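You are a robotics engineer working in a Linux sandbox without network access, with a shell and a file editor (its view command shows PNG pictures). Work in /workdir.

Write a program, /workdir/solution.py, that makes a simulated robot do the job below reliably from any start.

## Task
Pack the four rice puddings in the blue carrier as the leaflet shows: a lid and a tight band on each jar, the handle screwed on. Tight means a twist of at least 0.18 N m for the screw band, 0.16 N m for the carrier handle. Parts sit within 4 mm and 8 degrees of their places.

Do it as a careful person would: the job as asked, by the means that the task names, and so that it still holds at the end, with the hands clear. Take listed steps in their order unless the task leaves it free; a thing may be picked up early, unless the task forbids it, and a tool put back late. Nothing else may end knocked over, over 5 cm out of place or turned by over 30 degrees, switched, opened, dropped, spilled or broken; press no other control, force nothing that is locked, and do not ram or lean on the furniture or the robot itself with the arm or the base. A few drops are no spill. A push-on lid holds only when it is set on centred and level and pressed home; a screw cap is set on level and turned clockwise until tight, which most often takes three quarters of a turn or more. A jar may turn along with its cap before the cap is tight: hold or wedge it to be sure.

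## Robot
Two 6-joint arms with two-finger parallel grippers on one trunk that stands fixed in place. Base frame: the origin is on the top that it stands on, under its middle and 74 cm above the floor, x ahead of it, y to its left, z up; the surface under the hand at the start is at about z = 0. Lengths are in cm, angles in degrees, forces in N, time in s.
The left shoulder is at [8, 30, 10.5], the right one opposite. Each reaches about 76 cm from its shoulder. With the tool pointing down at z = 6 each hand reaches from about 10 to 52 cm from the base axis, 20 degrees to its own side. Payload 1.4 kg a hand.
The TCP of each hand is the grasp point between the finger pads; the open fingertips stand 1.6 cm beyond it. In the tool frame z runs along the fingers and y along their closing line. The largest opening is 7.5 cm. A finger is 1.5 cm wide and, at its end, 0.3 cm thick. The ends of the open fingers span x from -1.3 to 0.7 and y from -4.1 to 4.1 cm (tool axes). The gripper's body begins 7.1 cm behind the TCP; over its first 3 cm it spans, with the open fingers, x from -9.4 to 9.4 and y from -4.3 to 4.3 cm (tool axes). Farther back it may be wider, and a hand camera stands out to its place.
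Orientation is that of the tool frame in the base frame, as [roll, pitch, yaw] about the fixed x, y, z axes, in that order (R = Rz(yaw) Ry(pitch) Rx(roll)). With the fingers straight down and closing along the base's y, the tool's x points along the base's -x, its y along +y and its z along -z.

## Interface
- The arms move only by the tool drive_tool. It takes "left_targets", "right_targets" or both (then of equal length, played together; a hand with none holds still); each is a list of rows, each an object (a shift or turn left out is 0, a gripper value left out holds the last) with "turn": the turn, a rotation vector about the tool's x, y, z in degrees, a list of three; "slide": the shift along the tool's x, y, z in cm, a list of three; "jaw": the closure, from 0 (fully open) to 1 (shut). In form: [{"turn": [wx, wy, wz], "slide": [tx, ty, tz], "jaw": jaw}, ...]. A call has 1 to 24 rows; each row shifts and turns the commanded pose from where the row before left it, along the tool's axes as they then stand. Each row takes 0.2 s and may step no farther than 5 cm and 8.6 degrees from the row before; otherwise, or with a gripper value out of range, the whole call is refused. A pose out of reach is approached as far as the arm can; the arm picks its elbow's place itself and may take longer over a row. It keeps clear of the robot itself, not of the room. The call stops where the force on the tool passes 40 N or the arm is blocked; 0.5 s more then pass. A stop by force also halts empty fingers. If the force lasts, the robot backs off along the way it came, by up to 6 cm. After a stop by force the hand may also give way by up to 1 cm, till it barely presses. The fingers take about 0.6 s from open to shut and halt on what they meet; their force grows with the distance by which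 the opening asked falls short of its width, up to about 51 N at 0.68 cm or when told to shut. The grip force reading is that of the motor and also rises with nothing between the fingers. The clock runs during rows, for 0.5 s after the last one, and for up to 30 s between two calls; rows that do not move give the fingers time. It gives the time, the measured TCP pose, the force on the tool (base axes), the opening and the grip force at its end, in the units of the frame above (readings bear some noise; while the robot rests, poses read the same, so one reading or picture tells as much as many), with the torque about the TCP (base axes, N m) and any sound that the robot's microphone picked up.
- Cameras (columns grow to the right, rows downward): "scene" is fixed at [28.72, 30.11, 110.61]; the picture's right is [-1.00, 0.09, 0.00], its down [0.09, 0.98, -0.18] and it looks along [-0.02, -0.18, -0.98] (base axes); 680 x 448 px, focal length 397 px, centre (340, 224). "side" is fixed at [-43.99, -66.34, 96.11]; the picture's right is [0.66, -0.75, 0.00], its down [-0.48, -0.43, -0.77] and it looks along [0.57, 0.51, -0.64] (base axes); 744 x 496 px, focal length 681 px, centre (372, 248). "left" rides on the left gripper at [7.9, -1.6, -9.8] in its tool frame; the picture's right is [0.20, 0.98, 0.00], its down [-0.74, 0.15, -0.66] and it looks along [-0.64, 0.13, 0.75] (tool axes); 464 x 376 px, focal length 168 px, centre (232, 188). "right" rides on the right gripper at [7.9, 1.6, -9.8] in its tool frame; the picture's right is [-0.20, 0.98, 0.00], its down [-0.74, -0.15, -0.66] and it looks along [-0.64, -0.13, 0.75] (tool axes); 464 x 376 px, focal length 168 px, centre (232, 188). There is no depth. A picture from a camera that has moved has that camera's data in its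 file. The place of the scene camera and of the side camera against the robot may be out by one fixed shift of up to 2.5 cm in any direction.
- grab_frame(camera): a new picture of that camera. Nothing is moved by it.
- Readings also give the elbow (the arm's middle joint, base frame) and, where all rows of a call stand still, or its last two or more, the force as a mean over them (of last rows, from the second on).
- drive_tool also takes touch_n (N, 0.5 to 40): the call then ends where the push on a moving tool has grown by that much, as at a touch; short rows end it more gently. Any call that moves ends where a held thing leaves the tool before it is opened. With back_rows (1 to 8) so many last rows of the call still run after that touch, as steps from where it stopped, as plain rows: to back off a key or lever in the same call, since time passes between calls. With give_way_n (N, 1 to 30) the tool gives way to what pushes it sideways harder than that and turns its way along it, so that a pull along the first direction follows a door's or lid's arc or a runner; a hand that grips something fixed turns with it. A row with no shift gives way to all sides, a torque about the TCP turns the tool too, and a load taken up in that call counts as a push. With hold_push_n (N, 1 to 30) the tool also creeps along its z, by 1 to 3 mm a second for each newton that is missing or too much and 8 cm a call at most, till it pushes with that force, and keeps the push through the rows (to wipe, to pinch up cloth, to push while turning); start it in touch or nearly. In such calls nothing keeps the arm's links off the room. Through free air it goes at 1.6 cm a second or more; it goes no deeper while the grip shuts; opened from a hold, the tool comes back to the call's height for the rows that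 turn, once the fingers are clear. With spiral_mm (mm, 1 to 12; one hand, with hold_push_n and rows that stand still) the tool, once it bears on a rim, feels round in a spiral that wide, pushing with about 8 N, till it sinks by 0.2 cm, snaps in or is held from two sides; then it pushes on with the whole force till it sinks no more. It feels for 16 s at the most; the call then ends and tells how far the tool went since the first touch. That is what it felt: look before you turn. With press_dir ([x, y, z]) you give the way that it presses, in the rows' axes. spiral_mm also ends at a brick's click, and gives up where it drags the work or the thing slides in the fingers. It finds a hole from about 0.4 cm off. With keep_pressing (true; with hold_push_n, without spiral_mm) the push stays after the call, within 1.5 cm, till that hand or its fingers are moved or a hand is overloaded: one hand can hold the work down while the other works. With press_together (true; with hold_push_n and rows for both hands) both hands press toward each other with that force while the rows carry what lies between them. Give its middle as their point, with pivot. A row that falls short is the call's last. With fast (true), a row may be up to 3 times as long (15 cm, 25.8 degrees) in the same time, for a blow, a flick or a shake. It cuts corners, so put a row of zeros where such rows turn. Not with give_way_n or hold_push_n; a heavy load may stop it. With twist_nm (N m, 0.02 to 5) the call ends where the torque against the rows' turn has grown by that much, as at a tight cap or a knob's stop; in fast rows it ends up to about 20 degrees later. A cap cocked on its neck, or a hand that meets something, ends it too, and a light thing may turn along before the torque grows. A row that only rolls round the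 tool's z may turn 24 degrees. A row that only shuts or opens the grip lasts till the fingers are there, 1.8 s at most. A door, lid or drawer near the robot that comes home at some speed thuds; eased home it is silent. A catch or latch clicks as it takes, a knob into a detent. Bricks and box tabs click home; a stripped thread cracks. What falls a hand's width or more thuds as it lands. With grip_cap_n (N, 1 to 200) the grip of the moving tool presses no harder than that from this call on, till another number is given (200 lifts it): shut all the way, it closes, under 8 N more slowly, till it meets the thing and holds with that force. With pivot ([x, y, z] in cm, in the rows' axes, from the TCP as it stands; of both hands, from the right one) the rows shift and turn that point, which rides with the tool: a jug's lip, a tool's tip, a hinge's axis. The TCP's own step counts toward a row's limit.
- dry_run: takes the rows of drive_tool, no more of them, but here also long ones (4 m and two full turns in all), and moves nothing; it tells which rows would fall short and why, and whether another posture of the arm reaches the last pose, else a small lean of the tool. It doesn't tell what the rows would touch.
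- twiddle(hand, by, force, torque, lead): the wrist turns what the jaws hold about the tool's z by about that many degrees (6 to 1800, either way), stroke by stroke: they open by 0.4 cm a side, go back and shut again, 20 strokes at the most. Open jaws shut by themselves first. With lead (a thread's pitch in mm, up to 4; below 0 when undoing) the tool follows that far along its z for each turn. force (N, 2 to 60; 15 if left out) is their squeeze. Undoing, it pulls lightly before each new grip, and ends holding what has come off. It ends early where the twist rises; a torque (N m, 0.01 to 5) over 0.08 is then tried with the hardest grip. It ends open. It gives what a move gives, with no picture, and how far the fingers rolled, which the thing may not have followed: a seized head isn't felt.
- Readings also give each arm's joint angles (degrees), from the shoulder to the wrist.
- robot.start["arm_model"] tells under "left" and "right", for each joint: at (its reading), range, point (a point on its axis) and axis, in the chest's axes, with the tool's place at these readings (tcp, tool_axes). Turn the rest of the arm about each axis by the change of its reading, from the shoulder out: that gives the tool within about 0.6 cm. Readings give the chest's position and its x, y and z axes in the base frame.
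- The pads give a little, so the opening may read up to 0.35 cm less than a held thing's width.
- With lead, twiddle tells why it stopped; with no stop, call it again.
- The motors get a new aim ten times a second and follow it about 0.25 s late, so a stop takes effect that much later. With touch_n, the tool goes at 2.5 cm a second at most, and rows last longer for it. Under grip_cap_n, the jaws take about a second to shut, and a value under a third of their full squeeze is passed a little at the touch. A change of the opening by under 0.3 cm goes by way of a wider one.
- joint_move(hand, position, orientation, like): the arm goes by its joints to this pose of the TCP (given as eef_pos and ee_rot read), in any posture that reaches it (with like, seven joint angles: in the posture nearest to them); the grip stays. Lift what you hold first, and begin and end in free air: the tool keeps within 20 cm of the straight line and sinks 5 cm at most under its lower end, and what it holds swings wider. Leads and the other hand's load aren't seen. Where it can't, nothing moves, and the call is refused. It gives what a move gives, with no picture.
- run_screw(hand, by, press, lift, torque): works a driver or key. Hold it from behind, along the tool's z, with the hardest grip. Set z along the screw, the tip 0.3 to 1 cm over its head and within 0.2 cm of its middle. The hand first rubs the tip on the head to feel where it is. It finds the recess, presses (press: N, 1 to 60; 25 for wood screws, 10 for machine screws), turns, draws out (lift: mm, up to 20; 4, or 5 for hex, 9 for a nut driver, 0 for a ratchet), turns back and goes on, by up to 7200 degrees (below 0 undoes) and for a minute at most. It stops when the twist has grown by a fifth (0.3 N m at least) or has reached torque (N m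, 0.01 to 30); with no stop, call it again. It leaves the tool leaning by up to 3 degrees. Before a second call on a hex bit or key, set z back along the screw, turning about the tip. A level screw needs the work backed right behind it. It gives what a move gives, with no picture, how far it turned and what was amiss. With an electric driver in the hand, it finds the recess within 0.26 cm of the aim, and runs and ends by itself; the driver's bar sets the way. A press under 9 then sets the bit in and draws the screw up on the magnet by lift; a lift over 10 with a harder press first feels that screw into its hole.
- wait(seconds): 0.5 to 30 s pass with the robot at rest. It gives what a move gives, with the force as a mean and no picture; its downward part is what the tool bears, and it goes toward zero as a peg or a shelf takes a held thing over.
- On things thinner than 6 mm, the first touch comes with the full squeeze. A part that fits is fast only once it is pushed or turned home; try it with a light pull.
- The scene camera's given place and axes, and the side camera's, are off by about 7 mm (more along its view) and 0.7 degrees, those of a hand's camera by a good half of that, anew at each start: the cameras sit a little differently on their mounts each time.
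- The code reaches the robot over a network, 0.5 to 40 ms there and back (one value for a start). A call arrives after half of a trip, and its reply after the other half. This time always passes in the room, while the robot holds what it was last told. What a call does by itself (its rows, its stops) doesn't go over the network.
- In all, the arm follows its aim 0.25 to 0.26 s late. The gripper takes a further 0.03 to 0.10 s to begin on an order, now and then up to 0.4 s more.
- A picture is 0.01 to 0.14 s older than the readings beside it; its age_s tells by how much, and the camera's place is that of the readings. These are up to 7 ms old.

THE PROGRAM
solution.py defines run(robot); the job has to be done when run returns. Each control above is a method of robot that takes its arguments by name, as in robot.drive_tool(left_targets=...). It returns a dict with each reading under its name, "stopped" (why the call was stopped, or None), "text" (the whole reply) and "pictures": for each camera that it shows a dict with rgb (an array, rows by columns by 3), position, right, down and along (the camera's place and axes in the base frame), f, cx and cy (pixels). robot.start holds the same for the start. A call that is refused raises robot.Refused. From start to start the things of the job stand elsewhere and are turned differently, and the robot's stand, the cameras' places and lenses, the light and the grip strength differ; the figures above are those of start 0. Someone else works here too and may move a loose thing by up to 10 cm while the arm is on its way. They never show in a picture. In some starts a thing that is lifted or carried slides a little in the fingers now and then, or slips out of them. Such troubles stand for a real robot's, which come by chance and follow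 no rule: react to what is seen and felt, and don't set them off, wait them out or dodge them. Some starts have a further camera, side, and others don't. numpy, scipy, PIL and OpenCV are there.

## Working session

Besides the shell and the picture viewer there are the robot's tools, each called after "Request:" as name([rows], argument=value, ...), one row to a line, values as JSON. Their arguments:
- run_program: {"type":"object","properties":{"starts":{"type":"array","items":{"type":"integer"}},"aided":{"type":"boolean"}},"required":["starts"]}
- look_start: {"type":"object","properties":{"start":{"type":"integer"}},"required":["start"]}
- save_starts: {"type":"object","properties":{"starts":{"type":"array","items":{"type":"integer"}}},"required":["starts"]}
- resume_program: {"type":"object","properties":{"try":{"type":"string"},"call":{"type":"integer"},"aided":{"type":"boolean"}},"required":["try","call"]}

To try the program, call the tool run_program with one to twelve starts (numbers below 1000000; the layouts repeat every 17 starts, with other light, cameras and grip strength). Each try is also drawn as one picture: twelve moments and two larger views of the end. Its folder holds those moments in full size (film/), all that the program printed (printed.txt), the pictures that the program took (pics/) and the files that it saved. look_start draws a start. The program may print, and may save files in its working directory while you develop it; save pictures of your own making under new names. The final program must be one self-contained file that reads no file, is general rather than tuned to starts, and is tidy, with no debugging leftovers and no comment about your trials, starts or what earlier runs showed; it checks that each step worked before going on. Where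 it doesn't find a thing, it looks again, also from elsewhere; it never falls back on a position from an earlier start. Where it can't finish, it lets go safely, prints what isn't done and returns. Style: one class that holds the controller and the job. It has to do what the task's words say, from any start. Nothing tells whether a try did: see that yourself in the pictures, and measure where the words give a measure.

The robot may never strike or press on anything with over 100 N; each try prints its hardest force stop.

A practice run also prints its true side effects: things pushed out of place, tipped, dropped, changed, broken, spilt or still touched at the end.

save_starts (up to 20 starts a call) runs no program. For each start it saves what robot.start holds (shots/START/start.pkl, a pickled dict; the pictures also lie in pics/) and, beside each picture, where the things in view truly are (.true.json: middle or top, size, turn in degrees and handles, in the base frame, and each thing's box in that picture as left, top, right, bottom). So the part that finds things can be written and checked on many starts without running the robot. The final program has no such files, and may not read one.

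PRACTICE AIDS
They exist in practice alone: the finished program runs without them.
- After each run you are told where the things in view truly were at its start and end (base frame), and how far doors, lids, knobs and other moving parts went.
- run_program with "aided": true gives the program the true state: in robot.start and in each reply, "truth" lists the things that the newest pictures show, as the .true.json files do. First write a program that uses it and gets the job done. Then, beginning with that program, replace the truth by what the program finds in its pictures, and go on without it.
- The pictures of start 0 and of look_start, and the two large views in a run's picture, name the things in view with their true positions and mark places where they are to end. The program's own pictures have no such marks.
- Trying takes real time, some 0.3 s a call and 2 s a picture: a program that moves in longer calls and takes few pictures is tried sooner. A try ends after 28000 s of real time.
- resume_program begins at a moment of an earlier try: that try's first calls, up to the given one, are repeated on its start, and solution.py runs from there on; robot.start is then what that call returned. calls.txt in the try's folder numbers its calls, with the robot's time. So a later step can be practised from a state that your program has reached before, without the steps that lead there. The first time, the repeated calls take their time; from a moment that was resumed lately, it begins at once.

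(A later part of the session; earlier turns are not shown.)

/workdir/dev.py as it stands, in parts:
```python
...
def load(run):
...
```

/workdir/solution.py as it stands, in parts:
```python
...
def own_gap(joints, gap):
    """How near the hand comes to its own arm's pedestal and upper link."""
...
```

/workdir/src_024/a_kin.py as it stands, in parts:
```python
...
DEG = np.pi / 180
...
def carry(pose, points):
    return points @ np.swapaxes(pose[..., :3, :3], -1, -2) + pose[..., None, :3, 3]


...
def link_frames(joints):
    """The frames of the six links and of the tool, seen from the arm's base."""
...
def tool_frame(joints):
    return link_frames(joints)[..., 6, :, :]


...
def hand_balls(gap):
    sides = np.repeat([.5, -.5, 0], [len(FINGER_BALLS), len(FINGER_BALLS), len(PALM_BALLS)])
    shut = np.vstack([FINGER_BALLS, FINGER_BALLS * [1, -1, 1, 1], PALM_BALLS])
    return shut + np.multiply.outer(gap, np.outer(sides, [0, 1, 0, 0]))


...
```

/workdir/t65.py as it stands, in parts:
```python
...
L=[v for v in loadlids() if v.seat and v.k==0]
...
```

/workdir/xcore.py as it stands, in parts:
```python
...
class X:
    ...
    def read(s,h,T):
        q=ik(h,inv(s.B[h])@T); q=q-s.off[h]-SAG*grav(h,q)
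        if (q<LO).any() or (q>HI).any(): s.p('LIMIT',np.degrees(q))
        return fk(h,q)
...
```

Request:
run_program(starts=[65], aided=true)

```text
start 65: the program crashed; ended at 4 s after 2 calls; force stops 0; side effects: none; picture: runs/025_start65/film.png
truly, at the start (base frame, cm): jar carrier middle [35.5, -7.0, 2.0], turned -90.0 degrees; pudding jar middle [33.7, 37.6, 3.8], turned -20.0 degrees; pudding jar lid middle [16.6, -34.8, 1.1], turned -115.0 degrees; pudding jar middle [51.9, 29.5, 3.8], turned -84.0 degrees; pudding jar lid middle [27.3, -21.7, 1.7], turned -145.0 degrees; pudding jar middle [27.6, 7.3, 3.9], turned -137.0 degrees; pudding jar lid middle [36.7, -21.1, 1.3], turned -77.0 degrees; pudding jar middle [25.8, 17.5, 4.3], turned 146.0 degrees; pudding jar lid middle [49.5, -5.5, 1.1], turned -97.0 degrees; screw band middle [49.2, -42.4, 1.8], turned -36.0 degrees; screw band middle [25.9, -46.6, 1.8], turned 11.0 degrees; screw band middle [19.3, -7.9, 0.8], turned -107.0 degrees; screw band middle [39.0, -42.9, 1.8], turned 21.0 degrees; carrier handle middle [52.6, -32.6, 6.1], turned -146.0 degrees; pudding board middle [35.1, 21.9, 0.5], turned -94.0 degrees; napkin middle [34.5, -67.9, 2.1], its own corners [[37.2, -60.3, 0.1], [42.2, -68.4, 0.1], [32.9, -79.1, 0.1], [26.0, -72.7, 0.1]], 27% lying open
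truly, at the end (base frame, cm): jar carrier middle [35.5, -7.0, 2.0], turned -90.0 degrees; pudding jar middle [33.7, 37.6, 3.8], turned -20.0 degrees; pudding jar lid middle [16.6, -34.8, 1.1], turned -115.0 degrees; pudding jar middle [51.9, 29.5, 3.8], turned -84.0 degrees; pudding jar lid middle [27.3, -21.7, 1.7], turned -145.0 degrees; pudding jar middle [27.6, 7.3, 3.9], turned -137.0 degrees; pudding jar lid middle [36.7, -21.1, 1.3], turned -77.0 degrees; pudding jar middle [25.8, 17.5, 4.3], turned 146.0 degrees; pudding jar lid middle [49.5, -5.5, 1.1], turned -97.0 degrees; screw band middle [49.2, -42.4, 1.8], turned -36.0 degrees; screw band middle [25.9, -46.6, 1.8], turned 11.0 degrees; screw band middle [19.3, -7.9, 0.8], turned -107.0 degrees; screw band middle [39.0, -42.9, 1.8], turned 21.0 degrees; carrier handle middle [52.6, -32.6, 6.1], turned -146.0 degrees; napkin middle [34.5, -67.9, 2.1], its own corners [[37.2, -60.3, 0.1], [42.2, -68.4, 0.1], [32.9, -79.1, 0.1], [26.0, -72.7, 0.1]], 27% lying open; daisy pitcher middle [22.5, -79.8, 6.0], turned -90.0 degrees
Traceback (most recent call last):
  File "solution.py", line 1701, in run
    j.swing((a,[np.array([-20,-15,20,70,0,0])*DEG]),trust=0)
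    ~~~~~~~^^^^^^^^^^^^^^^^^^^^^^^^^^^^^^^^^^^^^^^^^^^^^^^^^
  File "solution.py", line 1212, in swing
    return self.drive([(arm, joint_path(arm, postures)) for arm, postures in routes], trust=.25, **options)
           ~~~~~~~~~~^^^^^^^^^^^^^^^^^^^^^^^^^^^^^^^^^^^^^^^^^^^^^^^^^^^^^^^^^^^^^^^^^^^^^^^^^^^^^^^^^^^^^^
TypeError: <run_path>.PuddingPacker.drive() got multiple values for keyword argument 'trust'
```

```bash
cd /workdir && sed -i 's/\*DEG\]),trust=0)/*DEG]))/' exp7.py && cat src/*.py exp7.py > solution.py
```

```text
(no output)
```

Request:
run_program(starts=[65], aided=true)

```text
start 65: the program ran to its end; ended at 23 s after 400 calls; force stops 0; side effects: none; picture: runs/026_start65/film.png
truly, at the start (base frame, cm): jar carrier middle [35.5, -7.0, 2.0], turned -90.0 degrees; pudding jar middle [33.7, 37.6, 3.8], turned -20.0 degrees; pudding jar lid middle [16.6, -34.8, 1.1], turned -115.0 degrees; pudding jar middle [51.9, 29.5, 3.8], turned -84.0 degrees; pudding jar lid middle [27.3, -21.7, 1.7], turned -145.0 degrees; pudding jar middle [27.6, 7.3, 3.9], turned -137.0 degrees; pudding jar lid middle [36.7, -21.1, 1.3], turned -77.0 degrees; pudding jar middle [25.8, 17.5, 4.3], turned 146.0 degrees; pudding jar lid middle [49.5, -5.5, 1.1], turned -97.0 degrees; screw band middle [49.2, -42.4, 1.8], turned -36.0 degrees; screw band middle [25.9, -46.6, 1.8], turned 11.0 degrees; screw band middle [19.3, -7.9, 0.8], turned -107.0 degrees; screw band middle [39.0, -42.9, 1.8], turned 21.0 degrees; carrier handle middle [52.6, -32.6, 6.1], turned -146.0 degrees; pudding board middle [35.1, 21.9, 0.5], turned -94.0 degrees; napkin middle [34.5, -67.9, 2.1], its own corners [[37.2, -60.3, 0.1], [42.2, -68.4, 0.1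], [32.9, -79.1, 0.1], [26.0, -72.7, 0.1]], 27% lying open
truly, at the end (base frame, cm): jar carrier middle [35.5, -7.0, 2.0], turned -90.0 degrees; pudding jar middle [33.7, 37.6, 3.8], turned -20.0 degrees; pudding jar lid middle [16.6, -34.8, 1.1], turned -115.0 degrees; pudding jar middle [51.9, 29.5, 3.8], turned -84.0 degrees; pudding jar lid middle [27.3, -21.7, 1.7], turned -145.0 degrees; pudding jar middle [27.6, 7.3, 3.9], turned -137.0 degrees; pudding jar lid middle [36.7, -21.1, 1.3], turned -77.0 degrees; pudding jar middle [25.8, 17.5, 4.3], turned 146.0 degrees; pudding jar lid middle [49.5, -5.5, 1.1], turned -97.0 degrees; screw band middle [49.2, -42.4, 1.8], turned -36.0 degrees; screw band middle [25.9, -46.6, 1.8], turned 11.0 degrees; screw band middle [19.3, -7.9, 0.8], turned -107.0 degrees; screw band middle [39.0, -42.9, 1.8], turned 21.0 degrees; carrier handle middle [52.6, -32.6, 6.1], turned -146.0 degrees; lid board middle [35.5, -36.0, 1.0], turned -90.0 degrees; pudding board middle [35.1, 21.9, 0.5], turned -94.0 degrees
395
```

```bash
cd /workdir && cp final_024.py solution.py && cat > t68.py <<'E'
from dev import *
import re
D=pickle.load(open('runs/026_start65/dry.pkl','rb')); R=np.arange(16,6.9,-.5)
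def first(q,t):
    m=re.search(r'fall short: row (\d+)',t)
    return len(q) if not m else int(m.group(1))-5
if __name__=='__main__':
  print(set(re.findall(r'row \d+: ([^;]*)',' '.join(d[-1] for d in D))))
  for key in sorted({(d[0],d[1],d[4]) for d in D}):
    print('gap,az,h',key); S=[d for d in D if (d[0],d[1],d[4])==key]; Y_=sorted({d[3] for d in S}); print('     '+''.join('%10d'%y for y in Y_))
    for lean in sorted({d[2] for d in S}):
        o=''
        for y in Y_:
            d=[d for d in S if d[2]==lean and d[3]==y]
            if not d: o+=' '*10; continue
            q,t=d[0][5:]; n=first(q,t)
            o+='%10s'%('>16' if n<=0 else '%.1f%s%.1f'%(R[n-1],'j' if n==len(q) else '/',own_gap(q[n-1],key[0])))
        print('%4d '%lean+o)
E
python t68.py | head -45
```

```text
{"the arm would meet the robot's body"}
gap,az,h (3.5, -27, 1.3)
           -150      -135      -120      -105       -90       -75       -60       -45       -30       -15         0        15        30        45        60        75        90       105       120       135       150
 -60        >16       >16  16.0/4.2  13.5/3.2  11.5/2.2  10.0/1.6   8.5/1.1                                                                         7.0j0.2   8.0/0.3   9.5/0.8  10.5/1.0  11.5/0.3 13.5/-0.1       >16
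 -52        >16       >16  16.0/4.2  13.5/3.7  11.5/2.5  10.0/1.5   8.5/0.7  7.0j-0.0                                                    7.0j-0.0  7.5/-0.0   9.0/0.8   9.5/0.9  10.0/0.9 10.5/-0.5 13.0/-0.4       >16
 -45        >16       >16  16.0/4.2  13.5/3.6  11.5/2.9  10.0/1.6   8.5/0.4  7.5/-0.2  7.0j-0.3   7.0j0.1   7.0j0.5   7.0j0.1   7.5/0.0   8.0/0.1   9.0/0.8   9.5/1.2   9.5/1.3   9.5/0.3 10.5/-0.6 13.0/-0.4       >16
 -37        >16       >16  16.0/4.2  13.5/3.5  11.5/3.2   9.5/1.3   8.5/0.1  7.5/-0.9  7.0j-1.2  7.0j-0.9   8.0/0.4   8.5/0.2  8.5/-0.0   9.0/0.3   9.5/0.9   9.5/1.3   9.0/1.2  10.0/0.4 11.0/-0.1 13.5/-0.1       >16
 -28        >16       >16       >16  13.5/3.4  11.5/2.8   9.5/1.8   8.5/0.1  7.5/-1.4  7.0j-2.2  8.5/-0.9   9.5/0.4  10.0/0.3  10.0/0.2  10.5/1.0  10.0/1.3   9.0/1.4   9.5/1.1  10.5/0.6  11.5/0.4  14.5/0.6       >16
 -15                  >16  16.0/4.2  13.5/3.4  11.0/1.8   9.5/1.5  8.5/-0.1  7.5/-1.8  7.5/-2.9 10.5/-1.2  12.5/0.9  13.0/0.9  13.0/1.3  12.0/1.6   9.5/0.7  10.0/2.0  10.5/1.4  11.0/1.0  12.5/1.2  16.0/2.1          
  -7             15.0/1.4  13.0/1.7  12.0/2.0  11.0/1.6  10.5/1.9  10.0/1.0  8.5/-1.6  8.0/-3.3 12.0/-1.3  14.5/1.3  15.0/1.3  14.5/1.6  12.0/0.7  10.0/1.0  10.5/1.9  10.5/1.1  11.5/1.5  13.0/1.7  16.0/2.3          
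   0                       13.0/1.6  11.5/1.5  11.0/1.4  11.0/1.9  10.5/1.6  9.5/-1.1  8.5/-3.5 13.0/-2.0  16.0/1.2  16.0/0.9  15.5/1.3 11.5/-0.0  10.5/1.6  11.0/1.9  11.0/1.4  11.5/1.5  13.0/1.6                    
  10                                 11.5/1.5  11.5/1.9  11.5/2.0  11.5/2.0  11.0/0.0 11.0/-2.7 15.5/-1.5       >16       >16       >16  13.0/1.0  11.5/2.0  11.0/1.5  11.0/1.4  11.5/1.5                              
  18                                 11.5/1.5  11.5/1.9  11.5/1.7  12.0/1.9  12.0/1.0 12.5/-1.9       >16       >16       >16       >16  12.0/1.0  12.0/1.9  11.5/1.7  11.0/1.4  11.5/1.5                              
  26                                           11.0/1.4  11.5/1.5  12.5/2.0  13.0/1.8 12.5/-1.6       >16       >16       >16       >16  12.5/1.5  12.0/1.6  11.5/1.5  11.0/1.4                                        
  34                                                     11.5/1.5  13.0/2.4  13.5/1.9 13.0/-1.2       >16       >16       >16       >16       >16  12.5/1.9  11.5/1.5                                                  
  43                                                     16.0j5.8  13.0/2.0  13.5/1.4 14.5/-0.7       >16       >16       >16       >16       >16  13.5/2.5  16.0j5.8                                                  
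gap,az,h (3.5, -27, 4)
           -120       -90       -60       -30         0        30        60        90       120
 -45        >16  10.5/2.2  8.0/-0.0                                 8.5/0.4   9.0/1.0  12.0/0.8
 -28   16.0/4.3  10.5/1.9  7.5/-0.3  7.0j-1.7  8.5/-0.0  9.0/-0.3   8.5/0.5  10.0/1.4  12.5/1.2
   0   12.5/1.1  11.0/1.2  10.5/1.9  8.5/-1.8  15.0/1.2  14.5/1.4  10.5/1.9  11.0/1.2  13.0/1.4
  18             11.0/1.1  12.0/2.0 11.0/-2.1       >16       >16  12.0/2.0  11.0/1.1          
gap,az,h (3.5, -27, 7)
           -120       -90       -60       -30         0        30        60        90       120
 -45   16.0/4.2   9.0/1.3                                                     9.0/1.3  12.0/0.8
 -28   12.5/1.2   9.5/1.1   8.0/0.7  7.0j-0.9  7.5/-0.1  8.0/-0.3   8.0/0.7   9.5/1.1  12.5/1.2
   0   11.5/0.7  10.0/0.7   9.5/1.5  8.5/-0.8 11.5/-0.0  11.0/0.4   9.5/1.5  10.0/0.7  11.5/0.7
  18             10.0/0.7  10.5/1.0 10.0/-0.6       >16  14.5/0.2  11.0/1.5  10.0/0.7          
gap,az,h (3.5, 0, 1.3)
           -120       -90       -60       -30         0        30        60        90       120
 -45   13.0/1.7   8.5/0.4  7.0j-0.8  7.0j-0.3   7.0j0.5   7.5/0.0   9.0/0.8   9.5/1.3  14.0/2.5
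 -28   13.5/2.0  10.0/1.5  7.0j-1.1  7.0j-2.2   9.5/0.4  10.0/0.2  10.0/1.3   9.5/1.1  14.0/2.5
   0   13.0/1.6  11.0/1.4  10.5/1.6  8.5/-3.5  16.0/1.2  15.5/1.3  10.5/1.6  11.0/1.4  13.0/1.6
  18             11.5/1.9  12.0/1.9 12.5/-1.9       >16       >16  12.0/1.9  11.5/1.9          
gap,az,h (3.5, 45, 1.3)
           -120       -90       -60       -30         0        30        60        90       120
 -45   11.5/0.3  7.0j-0.8  7.0j-0.8  7.0j-0.3   7.5/0.8   9.0/1.1  11.0/2.3       >16       >16
 -28   12.5/1.2  10.0/1.5  7.0j-1.1  7.0j-2.2   9.5/0.4  10.5/0.6  11.0/2.1  13.0/4.2       >16
   0   13.0/1.6  11.5/1.9  10.5/1.6  8.5/-3.5       >16  15.5/1.3  11.0/1.9  12.5/2.9  13.5/2.1
  18             12.0/2.4  12.0/1.9 12.0/-2.1       >16       >16  12.0/1.9  11.5/1.9          
gap,az,h (7, -27, 1.3)
           -150      -135      -120      -105       -90       -75       -60       -45       -30       -15         0        15        30        45        60        75        90       105       120       135       150
 -60        >16                                13.5/3.6                                                                                                                 9.5/0.8                                     >16
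 -52                                 15.5/3.8                                 9.0/1.3                                                                         9.0/0.8                               14.5/-1.1          
 -45                            >16                                10.5/1.9                                 7.0j0.5                                 9.0/0.8                               12.5/-0.5                    
```

```bash
cd /workdir && cat > t69.py <<'E'
from t68 import *
# which hand ball is nearest at the boundary, and where it lies in link 0 / link 1 frames
rows=[]
for gap,az,lean,yaw,h,q,t in D:
    n=first(q,t)
    if 0<n<len(q):
        m=(q[n-1]+q[n])/2; F=link_frames(m); B=hand_balls(gap); B=np.delete(B,-2,0)
        c=carry(F[6],B[:,:3]); l0=carry(inv(F[0]),c); l1=carry(inv(F[1]),c)
        d0=np.hypot(norm(c[:,:2],axis=-1),(c[:,2]-1.5).clip(0))-4.4-B[:,3]; d1=np.hypot(norm(l1[:,:2],axis=-1),l1[:,2].clip(None,0))-2.7-B[:,3]
        i=np.minimum(d0,d1).argmin()
        rows.append((i,gap,az,lean,yaw,m/DEG,B[i],l0[i],l1[i],d0[i],d1[i]))
for r in sorted(rows,key=lambda r:(abs(r[5][0])>84,r[0],r[7][2]))[::3]: print('%2d g%.0f az%3d l%3d y%4d'%r[:5],r[5].round().astype(int),r[6].round(1),r[7].round(1),r[8].round(1),'%.1f %.1f'%r[9:])
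E
python t69.py
```

```text
15 g4 az-27 l-60 y 135 [ 61  19  67  54 -40 -29] [-7.2  3.5 -5.2  1.8] [  4.4  -3.9 -12. ] [  6.2  -3.9 -10.6] -0.3 8.4
15 g4 az-27 l-45 y 135 [ 56  -6  70  58 -34 -42] [-7.2  3.5 -5.2  1.8] [ 4.9 -2.7 -9.5] [ 1.8 -2.7 -9.7] -0.6 5.8
15 g4 az-27 l-15 y 135 [   7  -35   65   58  -15 -101] [-7.2  3.5 -5.2  1.8] [ 8.  -0.9 -4.5] [ 2.2 -0.9 -7.1] 1.9 3.1
15 g4 az  0 l  0 y 120 [  20  -36   61   65    0 -100] [-7.2  3.5 -5.2  1.8] [ 7.3  2.1 -2.4] [ 2.9  2.1 -5. ] 1.4 1.7
15 g4 az-27 l  0 y 120 [  -7  -37   55   72    0 -100] [-7.2  3.5 -5.2  1.8] [7.3 2.1 0.3] [ 4.4  2.1 -2.9] 1.4 1.3
16 g4 az  0 l-28 y 120 [ 55 -20  64  58 -25 -62] [-4.1  3.5 -5.2  1.8] [ 7.6 -3.6 -5.1] [ 3.5 -3.6 -6.7] 2.3 4.0
16 g4 az-27 l-28 y 120 [ 34 -25  60  70 -24 -56] [-4.1  3.5 -5.2  1.8] [ 6.5 -3.  -2.4] [ 3.  -3.  -4.1] 1.0 1.5
16 g4 az-27 l 10 y 105 [-21 -36  60  68  10 -99] [-4.1  3.5 -5.2  1.8] [ 7.3  1.1 -1.8] [ 3.2  1.1 -4.6] 1.2 1.2
16 g4 az-27 l-28 y 120 [ 34 -28  55  78 -24 -56] [-4.1  3.5 -5.2  1.8] [ 6.5 -3.   0.6] [ 4.2 -3.  -1.6] 1.0 1.0
17 g4 az-27 l-52 y 120 [ 56  13  62  61 -28 -25] [-1.   3.5 -5.2  1.8] [ 3.9 -3.8 -5.8] [ 3.1 -3.8 -5.2] -0.7 2.7
17 g4 az-27 l-45 y 120 [ 54   2  64  62 -27 -30] [-1.   3.5 -5.2  1.8] [ 3.7 -3.9 -5.1] [ 1.9 -3.9 -5. ] -0.8 2.2
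17 g4 az-27 l-37 y 105 [ 40  -3  60  64 -22 -32] [-1.   3.5 -5.2  1.8] [ 5.5 -3.2 -4.4] [ 3.3 -3.2 -4.5] 0.2 2.0
17 g4 az-27 l-28 y 105 [ 33 -14  61  64 -19 -42] [-1.   3.5 -5.2  1.8] [ 5.6 -3.5 -3.7] [ 2.5 -3.5 -4.4] 0.4 1.7
17 g7 az-27 l-28 y  90 [ 21  -7  56  63 -18 -39] [-1.   5.2 -5.2  1.8] [ 7.  -1.7 -3.7] [ 4.6 -1.7 -4.2] 1.1 2.0
17 g4 az-27 l 34 y  75 [ -61  -30   60   72   32 -112] [-1.   3.5 -5.2  1.8] [ 7.   2.3 -3. ] [ 2.8  2.3 -5.1] 1.2 1.8
17 g4 az-27 l-15 y  75 [  9 -19  57  63  -9 -38] [-1.   3.5 -5.2  1.8] [ 7.8 -1.2 -2.9] [ 4.6 -1.2 -4.6] 1.8 2.2
17 g7 az-27 l 26 y  60 [-44 -37  61  59  25 -76] [-1.   5.2 -5.2  1.8] [ 7.1  3.1 -2.6] [ 2.5  3.1 -5.2] 1.6 2.0
17 g4 az-27 l -7 y  75 [  1 -27  59  63  -5 -47] [-1.   3.5 -5.2  1.8] [ 7.7 -1.1 -2.6] [ 4.  -1.1 -4.9] 1.7 1.9
17 g4 az-27 l 18 y  90 [-35 -36  60  69  18 -98] [-1.   3.5 -5.2  1.8] [ 7.3 -0.2 -2.4] [ 2.9 -0.2 -5.1] 1.2 1.4
17 g4 az-27 l-45 y 120 [ 48  -4  61  69 -30 -35] [-1.   3.5 -5.2  1.8] [ 4.5 -5.  -2.4] [ 2.3 -5.  -2.6] 0.5 1.6
17 g4 az 45 l  0 y  90 [ 65 -31  59  62   0 -70] [-1.   3.5 -5.2  1.8] [ 8.6 -2.  -2.4] [ 4.4 -2.  -5.4] 2.7 2.8
17 g4 az-27 l 10 y  75 [-21 -38  61  64   9 -69] [-1.   3.5 -5.2  1.8] [ 7.4 -0.  -2.3] [ 2.8 -0.  -5.1] 1.2 1.4
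17 g4 az-27 l 18 y  90 [-35 -37  54  76  18 -98] [-1.   3.5 -5.2  1.8] [ 7.3 -0.2  0.3] [ 4.4 -0.2 -3. ] 1.2 0.9
17 g4 az-27 l  0 y  60 [-10 -32  53  69   0 -43] [-1.   3.5 -5.2  1.8] [8.1 0.2 0.3] [ 5.4  0.2 -3. ] 2.0 1.7
17 g4 az-27 l 18 y  90 [-35 -40  48  84  18 -99] [-1.   3.5 -5.2  1.8] [ 6.4 -0.2  3.3] [ 5.4 -0.2 -0.3] 0.4 1.0
17 g4 az-27 l  0 y  60 [ -9 -35  48  77   0 -42] [-1.   3.5 -5.2  1.8] [7.2 0.4 3.3] [ 6.2  0.4 -0.3] 1.3 1.7
20 g4 az-27 l-28 y -45 [-56  -1  52  67   8  14] [ 0.5 -1.9  1.4  0.2] [ 5.5  1.7 -8.8] [ 3.2  1.7 -8.9] 1.1 6.7
20 g4 az-27 l-37 y -60 [-66   8  49  68  12  17] [ 0.5 -1.9  1.4  0.2] [ 5.4  3.5 -8.7] [ 4.7  3.5 -8.1] 1.9 7.1
20 g4 az-27 l-45 y -60 [-67  18  46  70  14  14] [ 0.5 -1.9  1.4  0.2] [ 5.4  3.6 -8.7] [ 5.9  3.6 -7.3] 1.9 7.1
20 g4 az-27 l-52 y -75 [-76  24  44  70  20  16] [ 0.5 -1.9  1.4  0.2] [ 5.4  5.7 -8.7] [ 6.6  5.7 -6.5] 3.3 8.1
20 g4 az-27 l-60 y -75 [-77  33  41  73  21  13] [ 0.5 -1.9  1.4  0.2] [ 5.3  5.8 -8.7] [ 7.5  5.8 -5.4] 3.3 8.1
20 g4 az-27 l-45 y -60 [-68  12  44  77  13  13] [ 0.5 -1.9  1.4  0.2] [ 5.   3.4 -6. ] [ 4.2  3.4 -5.2] 1.4 4.6
33 g4 az-27 l-15 y-120 [-62 -26  61  57  15  85] [-7.2 -3.5 -5.2  1.8] [10.2 -0.  -4.5] [ 5.3 -0.  -7.7] 4.0 4.9
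33 g4 az  0 l  0 y-120 [-20 -36  61  65   0 100] [-7.2 -3.5 -5.2  1.8] [ 7.3 -2.1 -2.4] [ 2.9 -2.1 -5. ] 1.4 1.7
33 g4 az-27 l  0 y-120 [-48 -38  56  73   0  99] [-7.2 -3.5 -5.2  1.8] [ 6.8 -2.2  0.3] [ 4.  -2.2 -2.8] 1.0 0.9
34 g4 az  0 l-28 y-120 [-57 -20  64  59  25  60] [-4.1 -3.5 -5.2  1.8] [ 7.2  3.4 -5.1] [ 3.1  3.4 -6.6] 1.8 3.6
34 g4 az-27 l  0 y-105 [-50 -37  61  65   0  82] [-4.1 -3.5 -5.2  1.8] [ 7.5 -0.2 -2.4] [ 2.9 -0.2 -5.2] 1.3 1.5
34 g4 az-27 l 18 y-105 [-20 -32  58  70 -17 113] [-4.1 -3.5 -5.2  1.8] [ 7.3 -1.7 -1.5] [ 3.7 -1.7 -4. ] 1.3 1.3
35 g7 az-27 l-60 y -90 [-81  32  42  70  31  20] [-1.  -5.2 -5.2  1.8] [ 9.9  2.7 -6.7] [10.2  2.7 -1.5] 4.1 6.2
35 g4 az  0 l-45 y-120 [-71   2  63  58  32  39] [-1.  -3.5 -5.2  1.8] [ 5.1  5.6 -5.1] [ 3.3  5.6 -5. ] 1.4 3.7
35 g4 az-27 l-45 y -90 [-82  13  51  65  24  26] [-1.  -3.5 -5.2  1.8] [ 9.   3.2 -5.1] [ 8.   3.2 -3.4] 3.4 4.7
35 g4 az-27 l-28 y-105 [-77 -11  59  60  23  51] [-1.  -3.5 -5.2  1.8] [ 8.   4.8 -3.7] [ 5.1  4.8 -4.8] 3.2 4.1
35 g4 az-27 l-28 y -90 [-75  -7  56  63  18  39] [-1.  -3.5 -5.2  1.8] [ 8.2  3.  -3.7] [ 5.7  3.  -4.4] 2.6 3.4
35 g4 az-27 l 43 y -60 [ 17 -28  63  69 -41 109] [-1.  -3.5 -5.2  1.8] [ 6.7 -4.3 -3.5] [ 2.4 -4.3 -5.3] 1.8 2.8
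35 g7 az-27 l 34 y -75 [  3 -27  59  68 -33 108] [-1.  -5.2 -5.2  1.8] [ 6.7 -2.1 -3. ] [ 2.9 -2.1 -4.8] 0.9 1.6
35 g4 az-27 l-15 y -75 [-64 -20  58  64   9  37] [-1.  -3.5 -5.2  1.8] [ 7.4  1.1 -2.9] [ 4.1  1.1 -4.6] 1.3 1.8
35 g4 az-27 l 26 y -75 [ -6 -36  61  68 -26  97] [-1.  -3.5 -5.2  1.8] [ 7.2 -1.6 -2.6] [ 2.7 -1.6 -5.2] 1.3 1.6
35 g4 az-27 l -7 y -90 [-59 -30  60  63   6  58] [-1.  -3.5 -5.2  1.8] [ 7.1  2.2 -2.6] [ 3.2  2.2 -4.8] 1.3 1.7
35 g4 az 45 l 18 y -90 [ 52 -33  59  67 -18  97] [-1.  -3.5 -5.2  1.8] [ 8.3  0.1 -2.4] [ 3.9  0.1 -5.5] 2.2 2.3
35 g4 az-27 l 18 y -75 [-20 -38  61  65 -18  82] [-1.  -3.5 -5.2  1.8] [ 7.5 -0.8 -2.4] [ 2.9 -0.8 -5.3] 1.4 1.6
35 g4 az  0 l  0 y -90 [-22 -35  61  64   0  68] [-1.  -3.5 -5.2  1.8] [ 7.1  1.8 -2.4] [ 2.8  1.8 -4.9] 1.2 1.5
35 g7 az-27 l 10 y -90 [-32 -32  58  63 -10  85] [-1.  -5.2 -5.2  1.8] [ 7.5  0.9 -2.3] [ 3.4  0.9 -4.9] 1.4 1.5
35 g4 az-27 l-28 y -90 [-78 -12  53  72  17  36] [-1.  -3.5 -5.2  1.8] [ 7.4  2.6 -1. ] [ 5.1  2.6 -2.1] 1.7 1.7
35 g4 az-27 l  0 y -90 [-49 -36  55  71   0  68] [-1.  -3.5 -5.2  1.8] [7.1 1.8 0.3] [ 4.3  1.8 -2.7] 1.2 1.0
35 g4 az-27 l 18 y -90 [-19 -40  48  84 -18  99] [-1.  -3.5 -5.2  1.8] [6.4 0.2 3.3] [ 5.4  0.2 -0.3] 0.4 1.0
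35 g4 az-27 l  0 y -60 [-45 -35  48  77   0  42] [-1.  -3.5 -5.2  1.8] [ 7.2 -0.4  3.3] [ 6.2 -0.4 -0.3] 1.3 1.7
45 g4 az-27 l 26 y -60 [ -8 -40  62  62 -25  78] [ 0.  -3.  -7.9  1.4] [ 7.8 -0.5 -0.7] [ 4.1 -0.5 -4.2] 2.1 1.8
45 g4 az-27 l 18 y -60 [-21 -40  61  61 -16  65] [ 0.  -3.  -7.9  1.4] [ 7.8  0.2 -0.2] [ 4.3  0.2 -3.8] 2.0 1.7
45 g4 az-27 l 18 y -45 [-22 -42  62  58 -14  49] [ 0.  -3.  -7.9  1.4] [ 7.5 -0.8 -0.2] [ 4.  -0.8 -3.8] 1.8 1.5
45 g4 az-27 l -7 y -60 [-51 -24  57  63   4  36] [ 0.  -3.  -7.9  1.4] [8.1 0.8 0.2] [ 5.6  0.8 -2.3] 2.3 2.0
45 g4 az-27 l  0 y -60 [-44 -31  59  62   0  43] [ 0.  -3.  -7.9  1.4] [7.8 0.8 0.3] [ 5.1  0.8 -2.7] 2.0 1.7
47 g4 az-27 l 26 y  45 [-44 -46  64  59  23 -59] [ 0.   3.  -7.9  1.4] [ 7.1  1.3 -0.7] [ 3.1  1.3 -4.1] 1.4 1.2
47 g4 az 45 l 18 y  60 [ 39 -40  61  61  16 -65] [ 0.   3.  -7.9  1.4] [ 7.8 -0.2 -0.2] [ 4.3 -0.2 -3.8] 2.0 1.7
51 g7 az-27 l 43 y -30 [  9 -57  71  55 -39  59] [  2.    0.  -12.    1.6] [ 7.2  1.4 -0.6] [ 2.3  1.4 -4.7] 1.3 1.1
52 g4 az-27 l 18 y -30 [-23 -43  63  55 -10  32] [  5.    0.  -12.    1.6] [4.8 4.2 2.2] [ 3.5  4.2 -0.3] 0.4 1.2
52 g4 az-27 l 10 y -30 [-30 -38  61  58  -5  27] [  5.    0.  -12.    1.6] [4.3 3.9 3.3] [3.8 3.9 1.2] 0.0 1.1
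52 g4 az  0 l  0 y -30 [-10 -33  60  63   0  20] [  5.    0.  -12.    1.6] [3.4 3.2 4.4] [3.6 3.2 2.9] -0.5 0.5
52 g4 az-27 l 18 y -30 [-23 -48  58  65 -10  33] [  5.    0.  -12.    1.6] [3.3 4.2 4.9] [4.5 4.2 2.3] 0.4 1.9
53 g4 az-27 l 10 y -15 [-28 -25  55  50  -2  14] [  8.5   1.7 -10.5   2.2] [5.5 4.5 1.2] [ 3.7  4.5 -0.3] 0.5 0.9
53 g4 az  0 l  0 y   0 [  0 -11  47  54   0   0] [  8.5   1.7 -10.5   2.2] [7.2 1.7 2.9] [5.7 1.7 1.8] 1.0 1.1
53 g4 az  0 l  0 y  30 [  7 -14  49  55   0 -23] [  8.5   1.7 -10.5   2.2] [ 6.7 -3.6  2.9] [ 5.2 -3.6  1.7] 1.1 1.4
53 g7 az-27 l  0 y -15 [-31 -19  53  57   0  11] [  8.5   1.7 -10.5   2.2] [4.7 4.2 2.9] [3.5 4.2 1.8] -0.2 0.6
53 g4 az-27 l  0 y  60 [-10 -31  59  62   0 -43] [  8.5   1.7 -10.5   2.2] [ 2.4 -7.6  2.9] [ 1.8 -7.6  2.3] 1.5 2.9
53 g4 az-27 l -7 y  15 [-22  -6  45  58  -1 -10] [  8.5   1.7 -10.5   2.2] [ 7.5 -0.8  3.8] [ 5.9 -0.8  3.2] 1.3 1.1
53 g7 az-27 l -7 y   0 [-27  -7  45  59   0   0] [  8.5   1.7 -10.5   2.2] [7.3 1.7 3.8] [5.7 1.7 3.2] 1.2 1.1
53 g4 az-27 l -7 y  45 [-11 -16  53  60  -3 -29] [  8.5   1.7 -10.5   2.2] [ 4.4 -5.1  3.8] [ 3.4 -5.1  3. ] 0.5 1.2
53 g4 az-27 l-60 y 105 [ 45  28  53  65 -28 -18] [  8.5   1.7 -10.5   2.2] [ 7.5 -4.9  4.2] [ 2.9 -4.9  6.3] 2.7 0.8
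53 g4 az-27 l-60 y  75 [ 27  32  44  72 -18 -11] [  8.5   1.7 -10.5   2.2] [ 9.7 -2.5  4.2] [ 4.3 -2.5  7.7] 3.8 0.1
53 g4 az-27 l-15 y  30 [-15  -3  45  62  -5 -17] [  8.5   1.7 -10.5   2.2] [ 7.1 -2.6  4.7] [ 5.3 -2.6  4.4] 1.6 1.1
53 g7 az-27 l-15 y  15 [-21  -2  44  63  -2  -9] [  8.5   1.7 -10.5   2.2] [ 7.4 -0.5  4.7] [ 5.5 -0.5  4.5] 1.5 0.7
53 g4 az-27 l-15 y -30 [-44 -16  55  65   3  13] [  8.5   1.7 -10.5   2.2] [2.4 4.9 4.7] [1.7 4.9 4.4] -0.3 0.3
53 g7 az-27 l-52 y  75 [ 24  24  46  70 -18 -15] [  8.5   1.7 -10.5   2.2] [ 8.7 -3.6  4.9] [ 4.2 -3.6  7.2] 3.4 0.6
53 g4 az-27 l-45 y  90 [ 33  12  53  66 -21 -22] [  8.5   1.7 -10.5   2.2] [ 6.  -5.3  5.4] [ 2.8 -5.3  6.1] 2.3 1.0
53 g4 az-27 l-45 y  60 [ 13  18  45  70 -14 -15] [  8.5   1.7 -10.5   2.2] [ 8.5 -3.1  5.4] [ 4.5 -3.1  7.1] 3.3 0.6
53 g4 az-27 l-45 y  45 [  4  19  43  71 -10 -10] [  8.5   1.7 -10.5   2.2] [ 8.7 -1.7  5.4] [ 4.6 -1.7  7.3] 3.1 -0.0
53 g4 az  0 l-45 y  30 [21 20 42 72 -7 -7] [  8.5   1.7 -10.5   2.2] [ 9.  -0.5  5.4] [ 4.7 -0.5  7.5] 3.2 -0.1
53 g4 az-27 l-28 y  75 [ 18  -5  55  65 -14 -27] [  8.5   1.7 -10.5   2.2] [ 3.7 -5.6  5.5] [ 2.2 -5.6  5.3] 1.2 1.2
53 g4 az 45 l-28 y  60 [ 77   2  48  65 -13 -25] [  8.5   1.7 -10.5   2.2] [ 6.7 -5.1  5.5] [ 4.5 -5.1  5.6] 2.7 1.9
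53 g4 az-27 l-28 y  30 [-10   5  45  67  -6 -12] [  8.5   1.7 -10.5   2.2] [ 7.2 -1.6  5.5] [ 4.6 -1.6  5.9] 1.7 -0.0
53 g7 az-27 l-28 y -30 [-45   2  48  67   6  11] [  8.5   1.7 -10.5   2.2] [6.4 4.6 5.5] [4.2 4.6 5.7] 2.2 1.3
53 g4 az-27 l-28 y   0 [-27   6  44  68   0   0] [  8.5   1.7 -10.5   2.2] [7.4 1.7 5.5] [4.8 1.7 6. ] 2.0 0.2
53 g4 az-27 l-37 y  75 [ 20   6  51  66 -16 -23] [  8.5   1.7 -10.5   2.2] [ 5.9 -5.   5.6] [ 3.3 -5.   6. ] 2.2 1.1
53 g7 az-27 l-37 y  45 [  1  12  45  69 -10 -13] [  8.5   1.7 -10.5   2.2] [ 7.7 -2.4  5.6] [ 4.4 -2.4  6.6] 2.4 0.1
53 g7 az-27 l-37 y -15 [-37  12  45  70   3   4] [  8.5   1.7 -10.5   2.2] [7.8 2.9 5.6] [4.5 2.9 6.7] 2.7 0.4
53 g4 az-27 l  0 y  30 [-20 -18  46  63   0 -23] [  8.5   1.7 -10.5   2.2] [ 5.7 -3.5  5.6] [ 5.2 -3.5  4.2] 1.2 1.4
53 g4 az-27 l-45 y  60 [ 13  13  44  77 -14 -14] [  8.5   1.7 -10.5   2.2] [ 8.1 -2.9  8.1] [ 4.2 -2.9  9.2] 4.2 0.2
53 g4 az-27 l-28 y   0 [-27   0  43  75   0   0] [  8.5   1.7 -10.5   2.2] [6.4 1.7 8.2] [4.4 1.7 8.2] 2.8 -0.2
53 g4 az-27 l-45 y  90 [ 34   1  48  82 -20 -21] [  8.5   1.7 -10.5   2.2] [ 5.6 -5.  11.1] [ 3.4 -5.  11.1] 5.6 1.1
53 g4 az-27 l-28 y   0 [-27  -5  40  83   0   0] [  8.5   1.7 -10.5   2.2] [ 5.4  1.7 11.2] [ 4.4  1.7 10.8] 4.6 -0.2
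34 g4 az-27 l-52 y-120 [-91  11  60  54  41  42] [-4.1 -3.5 -5.2  1.8] [ 8.4  5.7 -8.2] [ 7.9  5.7 -6.8] 4.0 7.4
34 g4 az-27 l-28 y-120 [-88 -28  55  78  24  56] [-4.1 -3.5 -5.2  1.8] [6.5 3.  0.6] [ 4.2  3.  -1.6] 1.0 1.0
35 g4 az-27 l-52 y-105 [-89  18  53  62  33  30] [-1.  -3.5 -5.2  1.8] [ 8.2  5.  -5.8] [ 7.7  5.  -3.6] 3.5 5.4
35 g4 az-27 l-45 y -90 [-88   1  48  82  20  21] [-1.  -3.5 -5.2  1.8] [7.4 2.  0.6] [5.3 2.  0.7] 1.5 1.2
```

```bash
cd /workdir && cat > t70.py <<'E'
from t68 import *
from scipy.optimize import least_squares
S=[]
for gap,az,lean,yaw,h,q,t in D:
    n=first(q,t)
    if n<=0: continue
    if carry(tool_frame(q[0]),hand_balls(gap)[:,:3])[:,2].min()<-10.3: continue
    if n<len(q): S.append(((q[n-1]+q[n])/2,gap,0))
    else: S.append((q[-1],gap,1))
for q,t in pickle.load(open(glob.glob('runs/012*/dry.pkl')[0],'rb')):
    if 'fall short' not in t: S.append((q,3,1))
    elif "robot's body" in t: S.append((q,3,-1))
Qs=np.array([s[0] for s in S]); G=np.array([s[1] for s in S],float); L=np.array([s[2] for s in S])
F=link_frames(Qs); B=np.delete(hand_balls(G),-2,1)
def sdf(p,l,w,r,b,t):
    x,y,z=np.moveaxis(p,-1,0); x,y=abs(x)-l,abs(y)-w
    side=np.hypot(x.clip(0),y.clip(0))+np.maximum(x,y).clip(None,0)-r; lev=np.maximum(b-z,z-t)
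    return np.hypot(side.clip(0),lev.clip(0))+np.maximum(side,lev).clip(None,0)
def model(p,parts=False):
    b=B.copy(); b[:,-1]=p[9:13]; b[:,-2,3]=b[:,-3,3]=p[13]; b[:,-2,1]=p[14]; b[:,-3,1]=p[14]/2
    c=carry(F[:,6],b[...,:3])
    d=np.array([sdf(c,p[0],p[1],0,-20,p[2]),sdf(carry(inv(F[:,0]),c),p[3],p[4],0,-5,p[5]),sdf(carry(inv(F[:,1]),c),p[6],p[7],0,p[8],26)])-b[...,3]
    return d.min(-1) if parts else d.min((0,2))
p0=np.array([3.6,10,-3.8,3.3,3.3,2.5,3.2,3,-3,8.5,1.7,-10.5,1.7,1.2,1,1.])
def res(p):
    d=model(p)-p[15]; return np.r_[np.where(L==0,d,np.minimum(L*d,0)),.3*(p-p0)]
r=least_squares(res,p0,loss='soft_l1',f_scale=.3); p=r.x; print(p)
e=res(p)[:len(L)]; print('boundary sd',e[L==0].std(),np.percentile(e[L==0],[0,5,50,95,100]),'wrong',(e[L!=0]<0).sum(),(e[L!=0]<-.3).sum(),'of',(L!=0).sum())
o=own_gap(Qs,G); print('old',np.percentile(o[L==0],[0,5,50,95,100]))
print(np.bincount(model(p,True).argmin(0)[L==0]))
for i in np.argsort(-abs(e))[:12]: print((Qs[i]/DEG).round(),G[i],L[i],model(p,True)[:,i]-p[15])
E
python t70.py
```

```text
[  2.68   8.5   -4.86   3.96   2.63   3.91   3.24   1.73  -3.03   8.51   1.83 -13.61   2.69   1.28   3.15   0.12]
boundary sd 0.35198601732658275 [-1.   -0.49 -0.03  0.64  1.2 ] wrong 27 8 of 522
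old [-3.49 -1.92  1.09  2.66  4.05]
[ 43  20 217]
[ 55. -20.  64.  58. -25. -62.] 3.5 0 [1.2  1.89 1.35]
[ 37. -26.  50.  72. -35. -14.] 3.0 1 [ 8.04  3.21 -1.14]
[ 24. -10.  45.  68.  28. -38.] 3.0 -1 [4.69 1.69 1.03]
[ 81.  21.  41.  71. -16. -17.] 3.5 0 [1.3  5.19 1.02]
[-48. -38.  56.  73.   0.  99.] 3.5 0 [ 3.3   1.01 -1.  ]
[-21. -28.  57.  68. -17. 112.] 7.0 0 [ 2.77  0.59 -0.98]
[-30. -38.  48.  64.  10. -32.] 3.5 0 [9.02 2.06 0.89]
[-68.  12.  44.  77.  13.  13.] 3.5 0 [0.88 1.3  1.86]
[ 67.   2.  63.  57. -34. -43.] 3.5 0 [0.87 2.16 2.45]
[-10. -35.  61.  58. -25.  75.] 7.0 0 [2.89 1.79 0.87]
[-49. -12.  52.  63.   6.  23.] 7.0 0 [0.84 3.24 1.9 ]
[64. 22. 39. 73. -7. -7.] 3.5 0 [1.17 4.93 0.83]
```

```bash
cd /workdir && cat > t71.py <<'E'
exec(open('t70.py').read().split('def model')[0])
B0=hand_balls(G)
def model(p,parts=False):
    b=B0.copy(); b[:,-4:]=p[9:25].reshape(4,4)
    c=carry(F[:,6],b[...,:3])
    d=np.array([sdf(c,p[0],p[1],0,-20,p[2]),sdf(carry(inv(F[:,0]),c),p[3],p[4],0,-5,p[5]),sdf(carry(inv(F[:,1]),c),p[6],p[7],0,p[8],26)])-b[...,3]
    return d.min(-1) if parts else d.min((0,2))
p0=np.array([3.6,10,-3.8,4,3.3,2.5,2.5,2,-3, 2,.5,-12,1,5,1,-12,1,8.5,1.7,-10.5,1.7,9.5,2,-12,1.7])
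for w in (.3,1,2):
  def res(p):
    d=model(p)-M; return np.r_[np.where(L==0,d,np.minimum(L*d,0)),np.r_[[.2]*9,[w]*16]*(p-p0)]
  for M in (.5,1):
    r=least_squares(res,p0,loss='soft_l1',f_scale=.3); p=r.x; print(w,M,p)
    e=res(p)[:len(L)]; print('   sd %.2f'%e[L==0].std(),np.percentile(e[L==0],[0,5,50,95,100]),'wrong',(e[L!=0]<0).sum(),(e[L!=0]<-.3).sum(),np.bincount(model(p,True).argmin(0)[L==0]))
E
python t71.py; grep -n "hand_balls\|PALM_BALLS\|own_gap" src/*.py | cut -c1-160
```

```text
0.3 0.5 [  2.91   8.02  -5.47   3.8    2.15   4.32   2.89   1.48  -2.79   2.09   0.81 -12.08   0.66   5.     1.   -12.     1.     7.42   1.79 -11.47   2.39   9.01   1.93 -14.6    2.54]
   sd 0.34 [-0.95 -0.55 -0.02  0.6   1.02] wrong 26 7 [ 48  26 206]
0.3 1 [  2.54   7.59  -5.8    3.41   1.55   3.7    2.56   1.27  -2.36   2.01   0.56 -12.01   0.94   5.     1.   -12.     1.     7.03   1.79 -11.3    2.6    8.97   1.74 -14.4    2.39]
   sd 0.34 [-1.   -0.52 -0.02  0.61  1.15] wrong 29 9 [ 47  26 207]
1 0.5 [  2.96   8.02  -5.51   3.72   2.33   4.57   2.94   1.52  -2.75   2.02   0.58 -12.02   0.91   5.02   0.94 -11.98   1.07   7.81   2.05 -11.66   2.27   9.54   1.67 -13.85   1.81]
   sd 0.35 [-1.   -0.61 -0.02  0.61  1.08] wrong 29 7 [ 49  27 204]
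1 1 [  2.57   7.53  -5.81   3.18   1.66   3.56   2.55   1.42  -2.33   1.94   0.4  -12.51   1.13   5.     1.   -12.     1.     7.14   1.78 -10.99   2.44   9.43   2.01 -14.08   1.85]
   sd 0.35 [-1.06 -0.54  0.01  0.62  1.07] wrong 32 8 [ 45  11 224]
2 0.5 [  3.13   7.74  -5.52   3.72   2.71   4.51   2.79   1.49  -2.89   2.01   0.54 -12.01   0.96   5.     1.01 -12.     0.99   8.03   1.98 -10.59   1.82   9.36   2.05 -13.46   1.98]
   sd 0.35 [-1.04 -0.62 -0.01  0.55  1.07] wrong 27 9 [ 49  35 196]
2 1 [  2.6    7.54  -5.81   2.95   1.98   3.35   2.53   1.53  -2.32   2.     0.55 -12.     0.95   5.     1.   -12.     1.     7.4    1.84 -10.75   2.25   9.33   1.94 -13.24   1.72]
   sd 0.36 [-1.09 -0.61  0.01  0.61  1.11] wrong 33 7 [ 47  12 221]
src/a_kin.py:170:PALM_BALLS = np.array([(x, y, -7.9, 1.4) for x in (-8, -5.3, -2.7, 0) for y in (-3, 0, 3)]
src/a_kin.py:178:def hand_balls(gap):
src/a_kin.py:179:    sides = np.repeat([.5, -.5, 0], [len(FINGER_BALLS), len(FINGER_BALLS), len(PALM_BALLS)])
src/a_kin.py:180:    shut = np.vstack([FINGER_BALLS, FINGER_BALLS * [1, -1, 1, 1], PALM_BALLS])
src/a_kin.py:187:    groups = [(6, hand_balls(gap))] + [(link, np.array(balls)) for link, balls in LINK_BALLS]
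src/a_kin.py:189:    return np.concatenate(centres, -2), np.vstack([hand_balls(0)] + [balls for _, balls in LINK_BALLS])[:, 3]
src/g_plan.py:42:def own_gap(joints, gap):
src/g_plan.py:44:    frames, balls = link_frames(joints), hand_balls(gap)
src/g_plan.py:58:    own = np.minimum(own_gap(joints, gap) - .5, own_gap(joints + arm.errors[ZEROS], gap))
src/g_plan.py:90:    costs = np.where(carry(tools, hand_balls(4)[:, :3])[..., 2].min(-1) > 0, 0, np.inf)
```

```bash
cd /workdir && sed -n '60,80p' dev.py; ls -d runs/0*/ | while read d; do [ -f $d/clutter.npy ] && echo -n "$(basename $d) "; done; echo; sed -n 1,54p src/b_view.py
```

```text
def tframe(V):
    v=[v for v in V if v.by=='pick'][0]; C=v.things[0].pose; tc=[t for w in V for t in w.truth if t['name']=='jar carrier'][0]
    return C,shift(place(C))@about(Z,((yaw_of(C)/DEG-tc['yaw']+45)%90-45)*DEG)@shift([-tc['centre'][0],-tc['centre'][1],0])
def tnear(v,G,name,p):
    L=[t for t in v.truth if t['name']==NAMES[name]]
    if not L: return np.full(3,np.nan),None
    t=min(L,key=lambda t:norm(carry(G,np.array([t['centre']]))[0]-p)); return carry(G,np.array([t['centre']]))[0],t
def loadfall(name):
    d=pickle.load(open(f'/workdir/fall/{name}.pkl','rb'))
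    A={c['name']:Record(base=shift([6,30*s,10.5]),mirror=np.array([s,1,1,1,s,s]),failures=[],hold=None,**c) for s,c in zip((1,-1),d['arms'])}
    for a,b in((A['left'],A['right']),(A['right'],A['left'])): a.other=b; a.joints=a.parked=PARKED*a.mirror
    V=[Record(**dict(v,arm=A[v['arm']])) for v in d['views']]
    for v in V: aim_view(v); v.open=open_pixels(v)
    job=PuddingPacker.__new__(PuddingPacker); job.arms=list(A.values()); job.things=[Record(kind=KIND[k],pose=p,seat=s,done=True,score=1,stray=False,riders=[]) for k,p,s in d['things']]; job.carrier=job.things[0]; job.dice=np.random.default_rng(0)
    order=['jar','lid','band','handle']; job.handled=set(order[:order.index(d['kind'])+1])
    return job,V,d['truth'],KIND[d['kind']]
FALLS=sorted(os.path.basename(f)[:-4] for f in glob.glob('/workdir/fall/*.pkl'))
def picview(run,name,arm,gap,play=np.zeros(6)):
    import json
    p=json.load(open(f'runs/{run}/pics/{name}.json')); im=cv2.imread(f'runs/{run}/pics/{name}.png')[...,::-1]
    eye=shift(p['position'])@spin(Rotation.from_matrix(np.transpose([p[k] for k in('right','down','along')])).as_rotvec())
010_start10 010_start9 011_start10 011_start9 013_start0 013_start1 013_start11 013_start12 013_start13 013_start14 013_start15 013_start16 013_start2 013_start3 013_start5 013_start7 014_start0 014_start10 014_start11 014_start15 014_start2 014_start4 014_start6 014_start7 014_start8 014_start9 015_start17 015_start18 015_start20 015_start22 015_start25 015_start28 015_start29 015_start30 016_start19 016_start21 016_start23 016_start24 016_start26 016_start31 016_start32 016_start33 017_start21 017_start23 017_start24 017_start26 017_start27 017_start32 017_start33 017_start34 018_start35 018_start36 018_start37 018_start38 018_start39 018_start40 018_start41 018_start42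 018_start43 018_start44 020_start45 020_start54 020_start55 021_start10 021_start12 021_start13 021_start3 021_start4 021_start6 021_start7 021_start9 022_start1 022_start10 022_start12 022_start14 022_start15 022_start2 022_start3 022_start7 023_start0 023_start1 023_start10 023_start11 023_start12 023_start16 023_start5 023_start8 


# ---------------------------------------------------------------------------------------- views

FINGER_CORNERS = np.array([(.7, 0, 1.6), (-.8, 0, 1.6), (.7, .3, 1.6), (-.8, .3, 1.6), (-9, 0, -5.2), (-9, 0, -7),
                           (.7, 0, -7), (.7, 2.7, -5), (.7, 2.7, -7)])
PALM_CORNERS = np.vstack([grid((-9, 1), (-4.4, 4.4), (-6.8, -9.5)), grid((-4.4,), (-3, 3), (-15,))])


def project(view, points):
    """The pixels of points given in the table's frame."""
    local = (points - place(view.eye)) @ view.eye[:3, :3]
    return view.focal * local[..., :2] / np.maximum(local[..., 2:], 0.2) + view.centre


def sample(image, pixels, mode=cv2.INTER_LINEAR):
    """An image's values at a two-dimensional array of pixels."""
    return cv2.remap(image, pixels.astype(np.float32), None, mode).astype(np.float32)


def fill_hull(mask, pixels, value, grow=0):
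    hull = cv2.convexHull(np.clip(pixels, -3000, 3000).round().astype(np.int32))
    cv2.fillConvexPoly(mask, hull, value)
    cv2.polylines(mask, [hull], True, value, 2 * grow + 1)


def open_pixels(view):
    """A mask of what the camera's own hand doesn't hide."""
    mask = np.zeros(view.image.shape[:2], np.uint8)
    mask[3:-3, 3:-3] = 1
    finger = FINGER_CORNERS + view.gap / 2 * Y
    for corners in (finger, finger * [1, -1, 1], PALM_CORNERS):
        fill_hull(mask, project(view, carry(view.tool, corners)), 0, grow=3)
    return mask


def sees(view, points, mask=None):
    mask = view.open if mask is None else mask
    column, row = np.moveaxis(project(view, points).round().astype(int), -1, 0)
    return mask[row.clip(0, mask.shape[0] - 1), column.clip(0, mask.shape[1] - 1)] > 0


def tint(colours, white=(0, 0)):
    """Red and blue against green, as logarithms: both are zero for white, whatever the brightness."""
    red, green, blue = np.moveaxis(np.log(colours + np.float32(6)), -1, 0)
    return red - green - white[0], blue - green - white[1]


def white_of(views):
    """A camera's colour cast. All else in the room is warmer than white, but for a few small things."""
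    colours = np.vstack([view.image[view.open > 0][::20] for view in views])
    red, blue = tint(colours[(colours.min(1) > 90) & (colours.max(1) < 245)])
    coolest = np.argsort(red - blue)[len(red) // 20:len(red) // 7]
    return np.median([red[coolest], blue[coolest]], axis=1)
```

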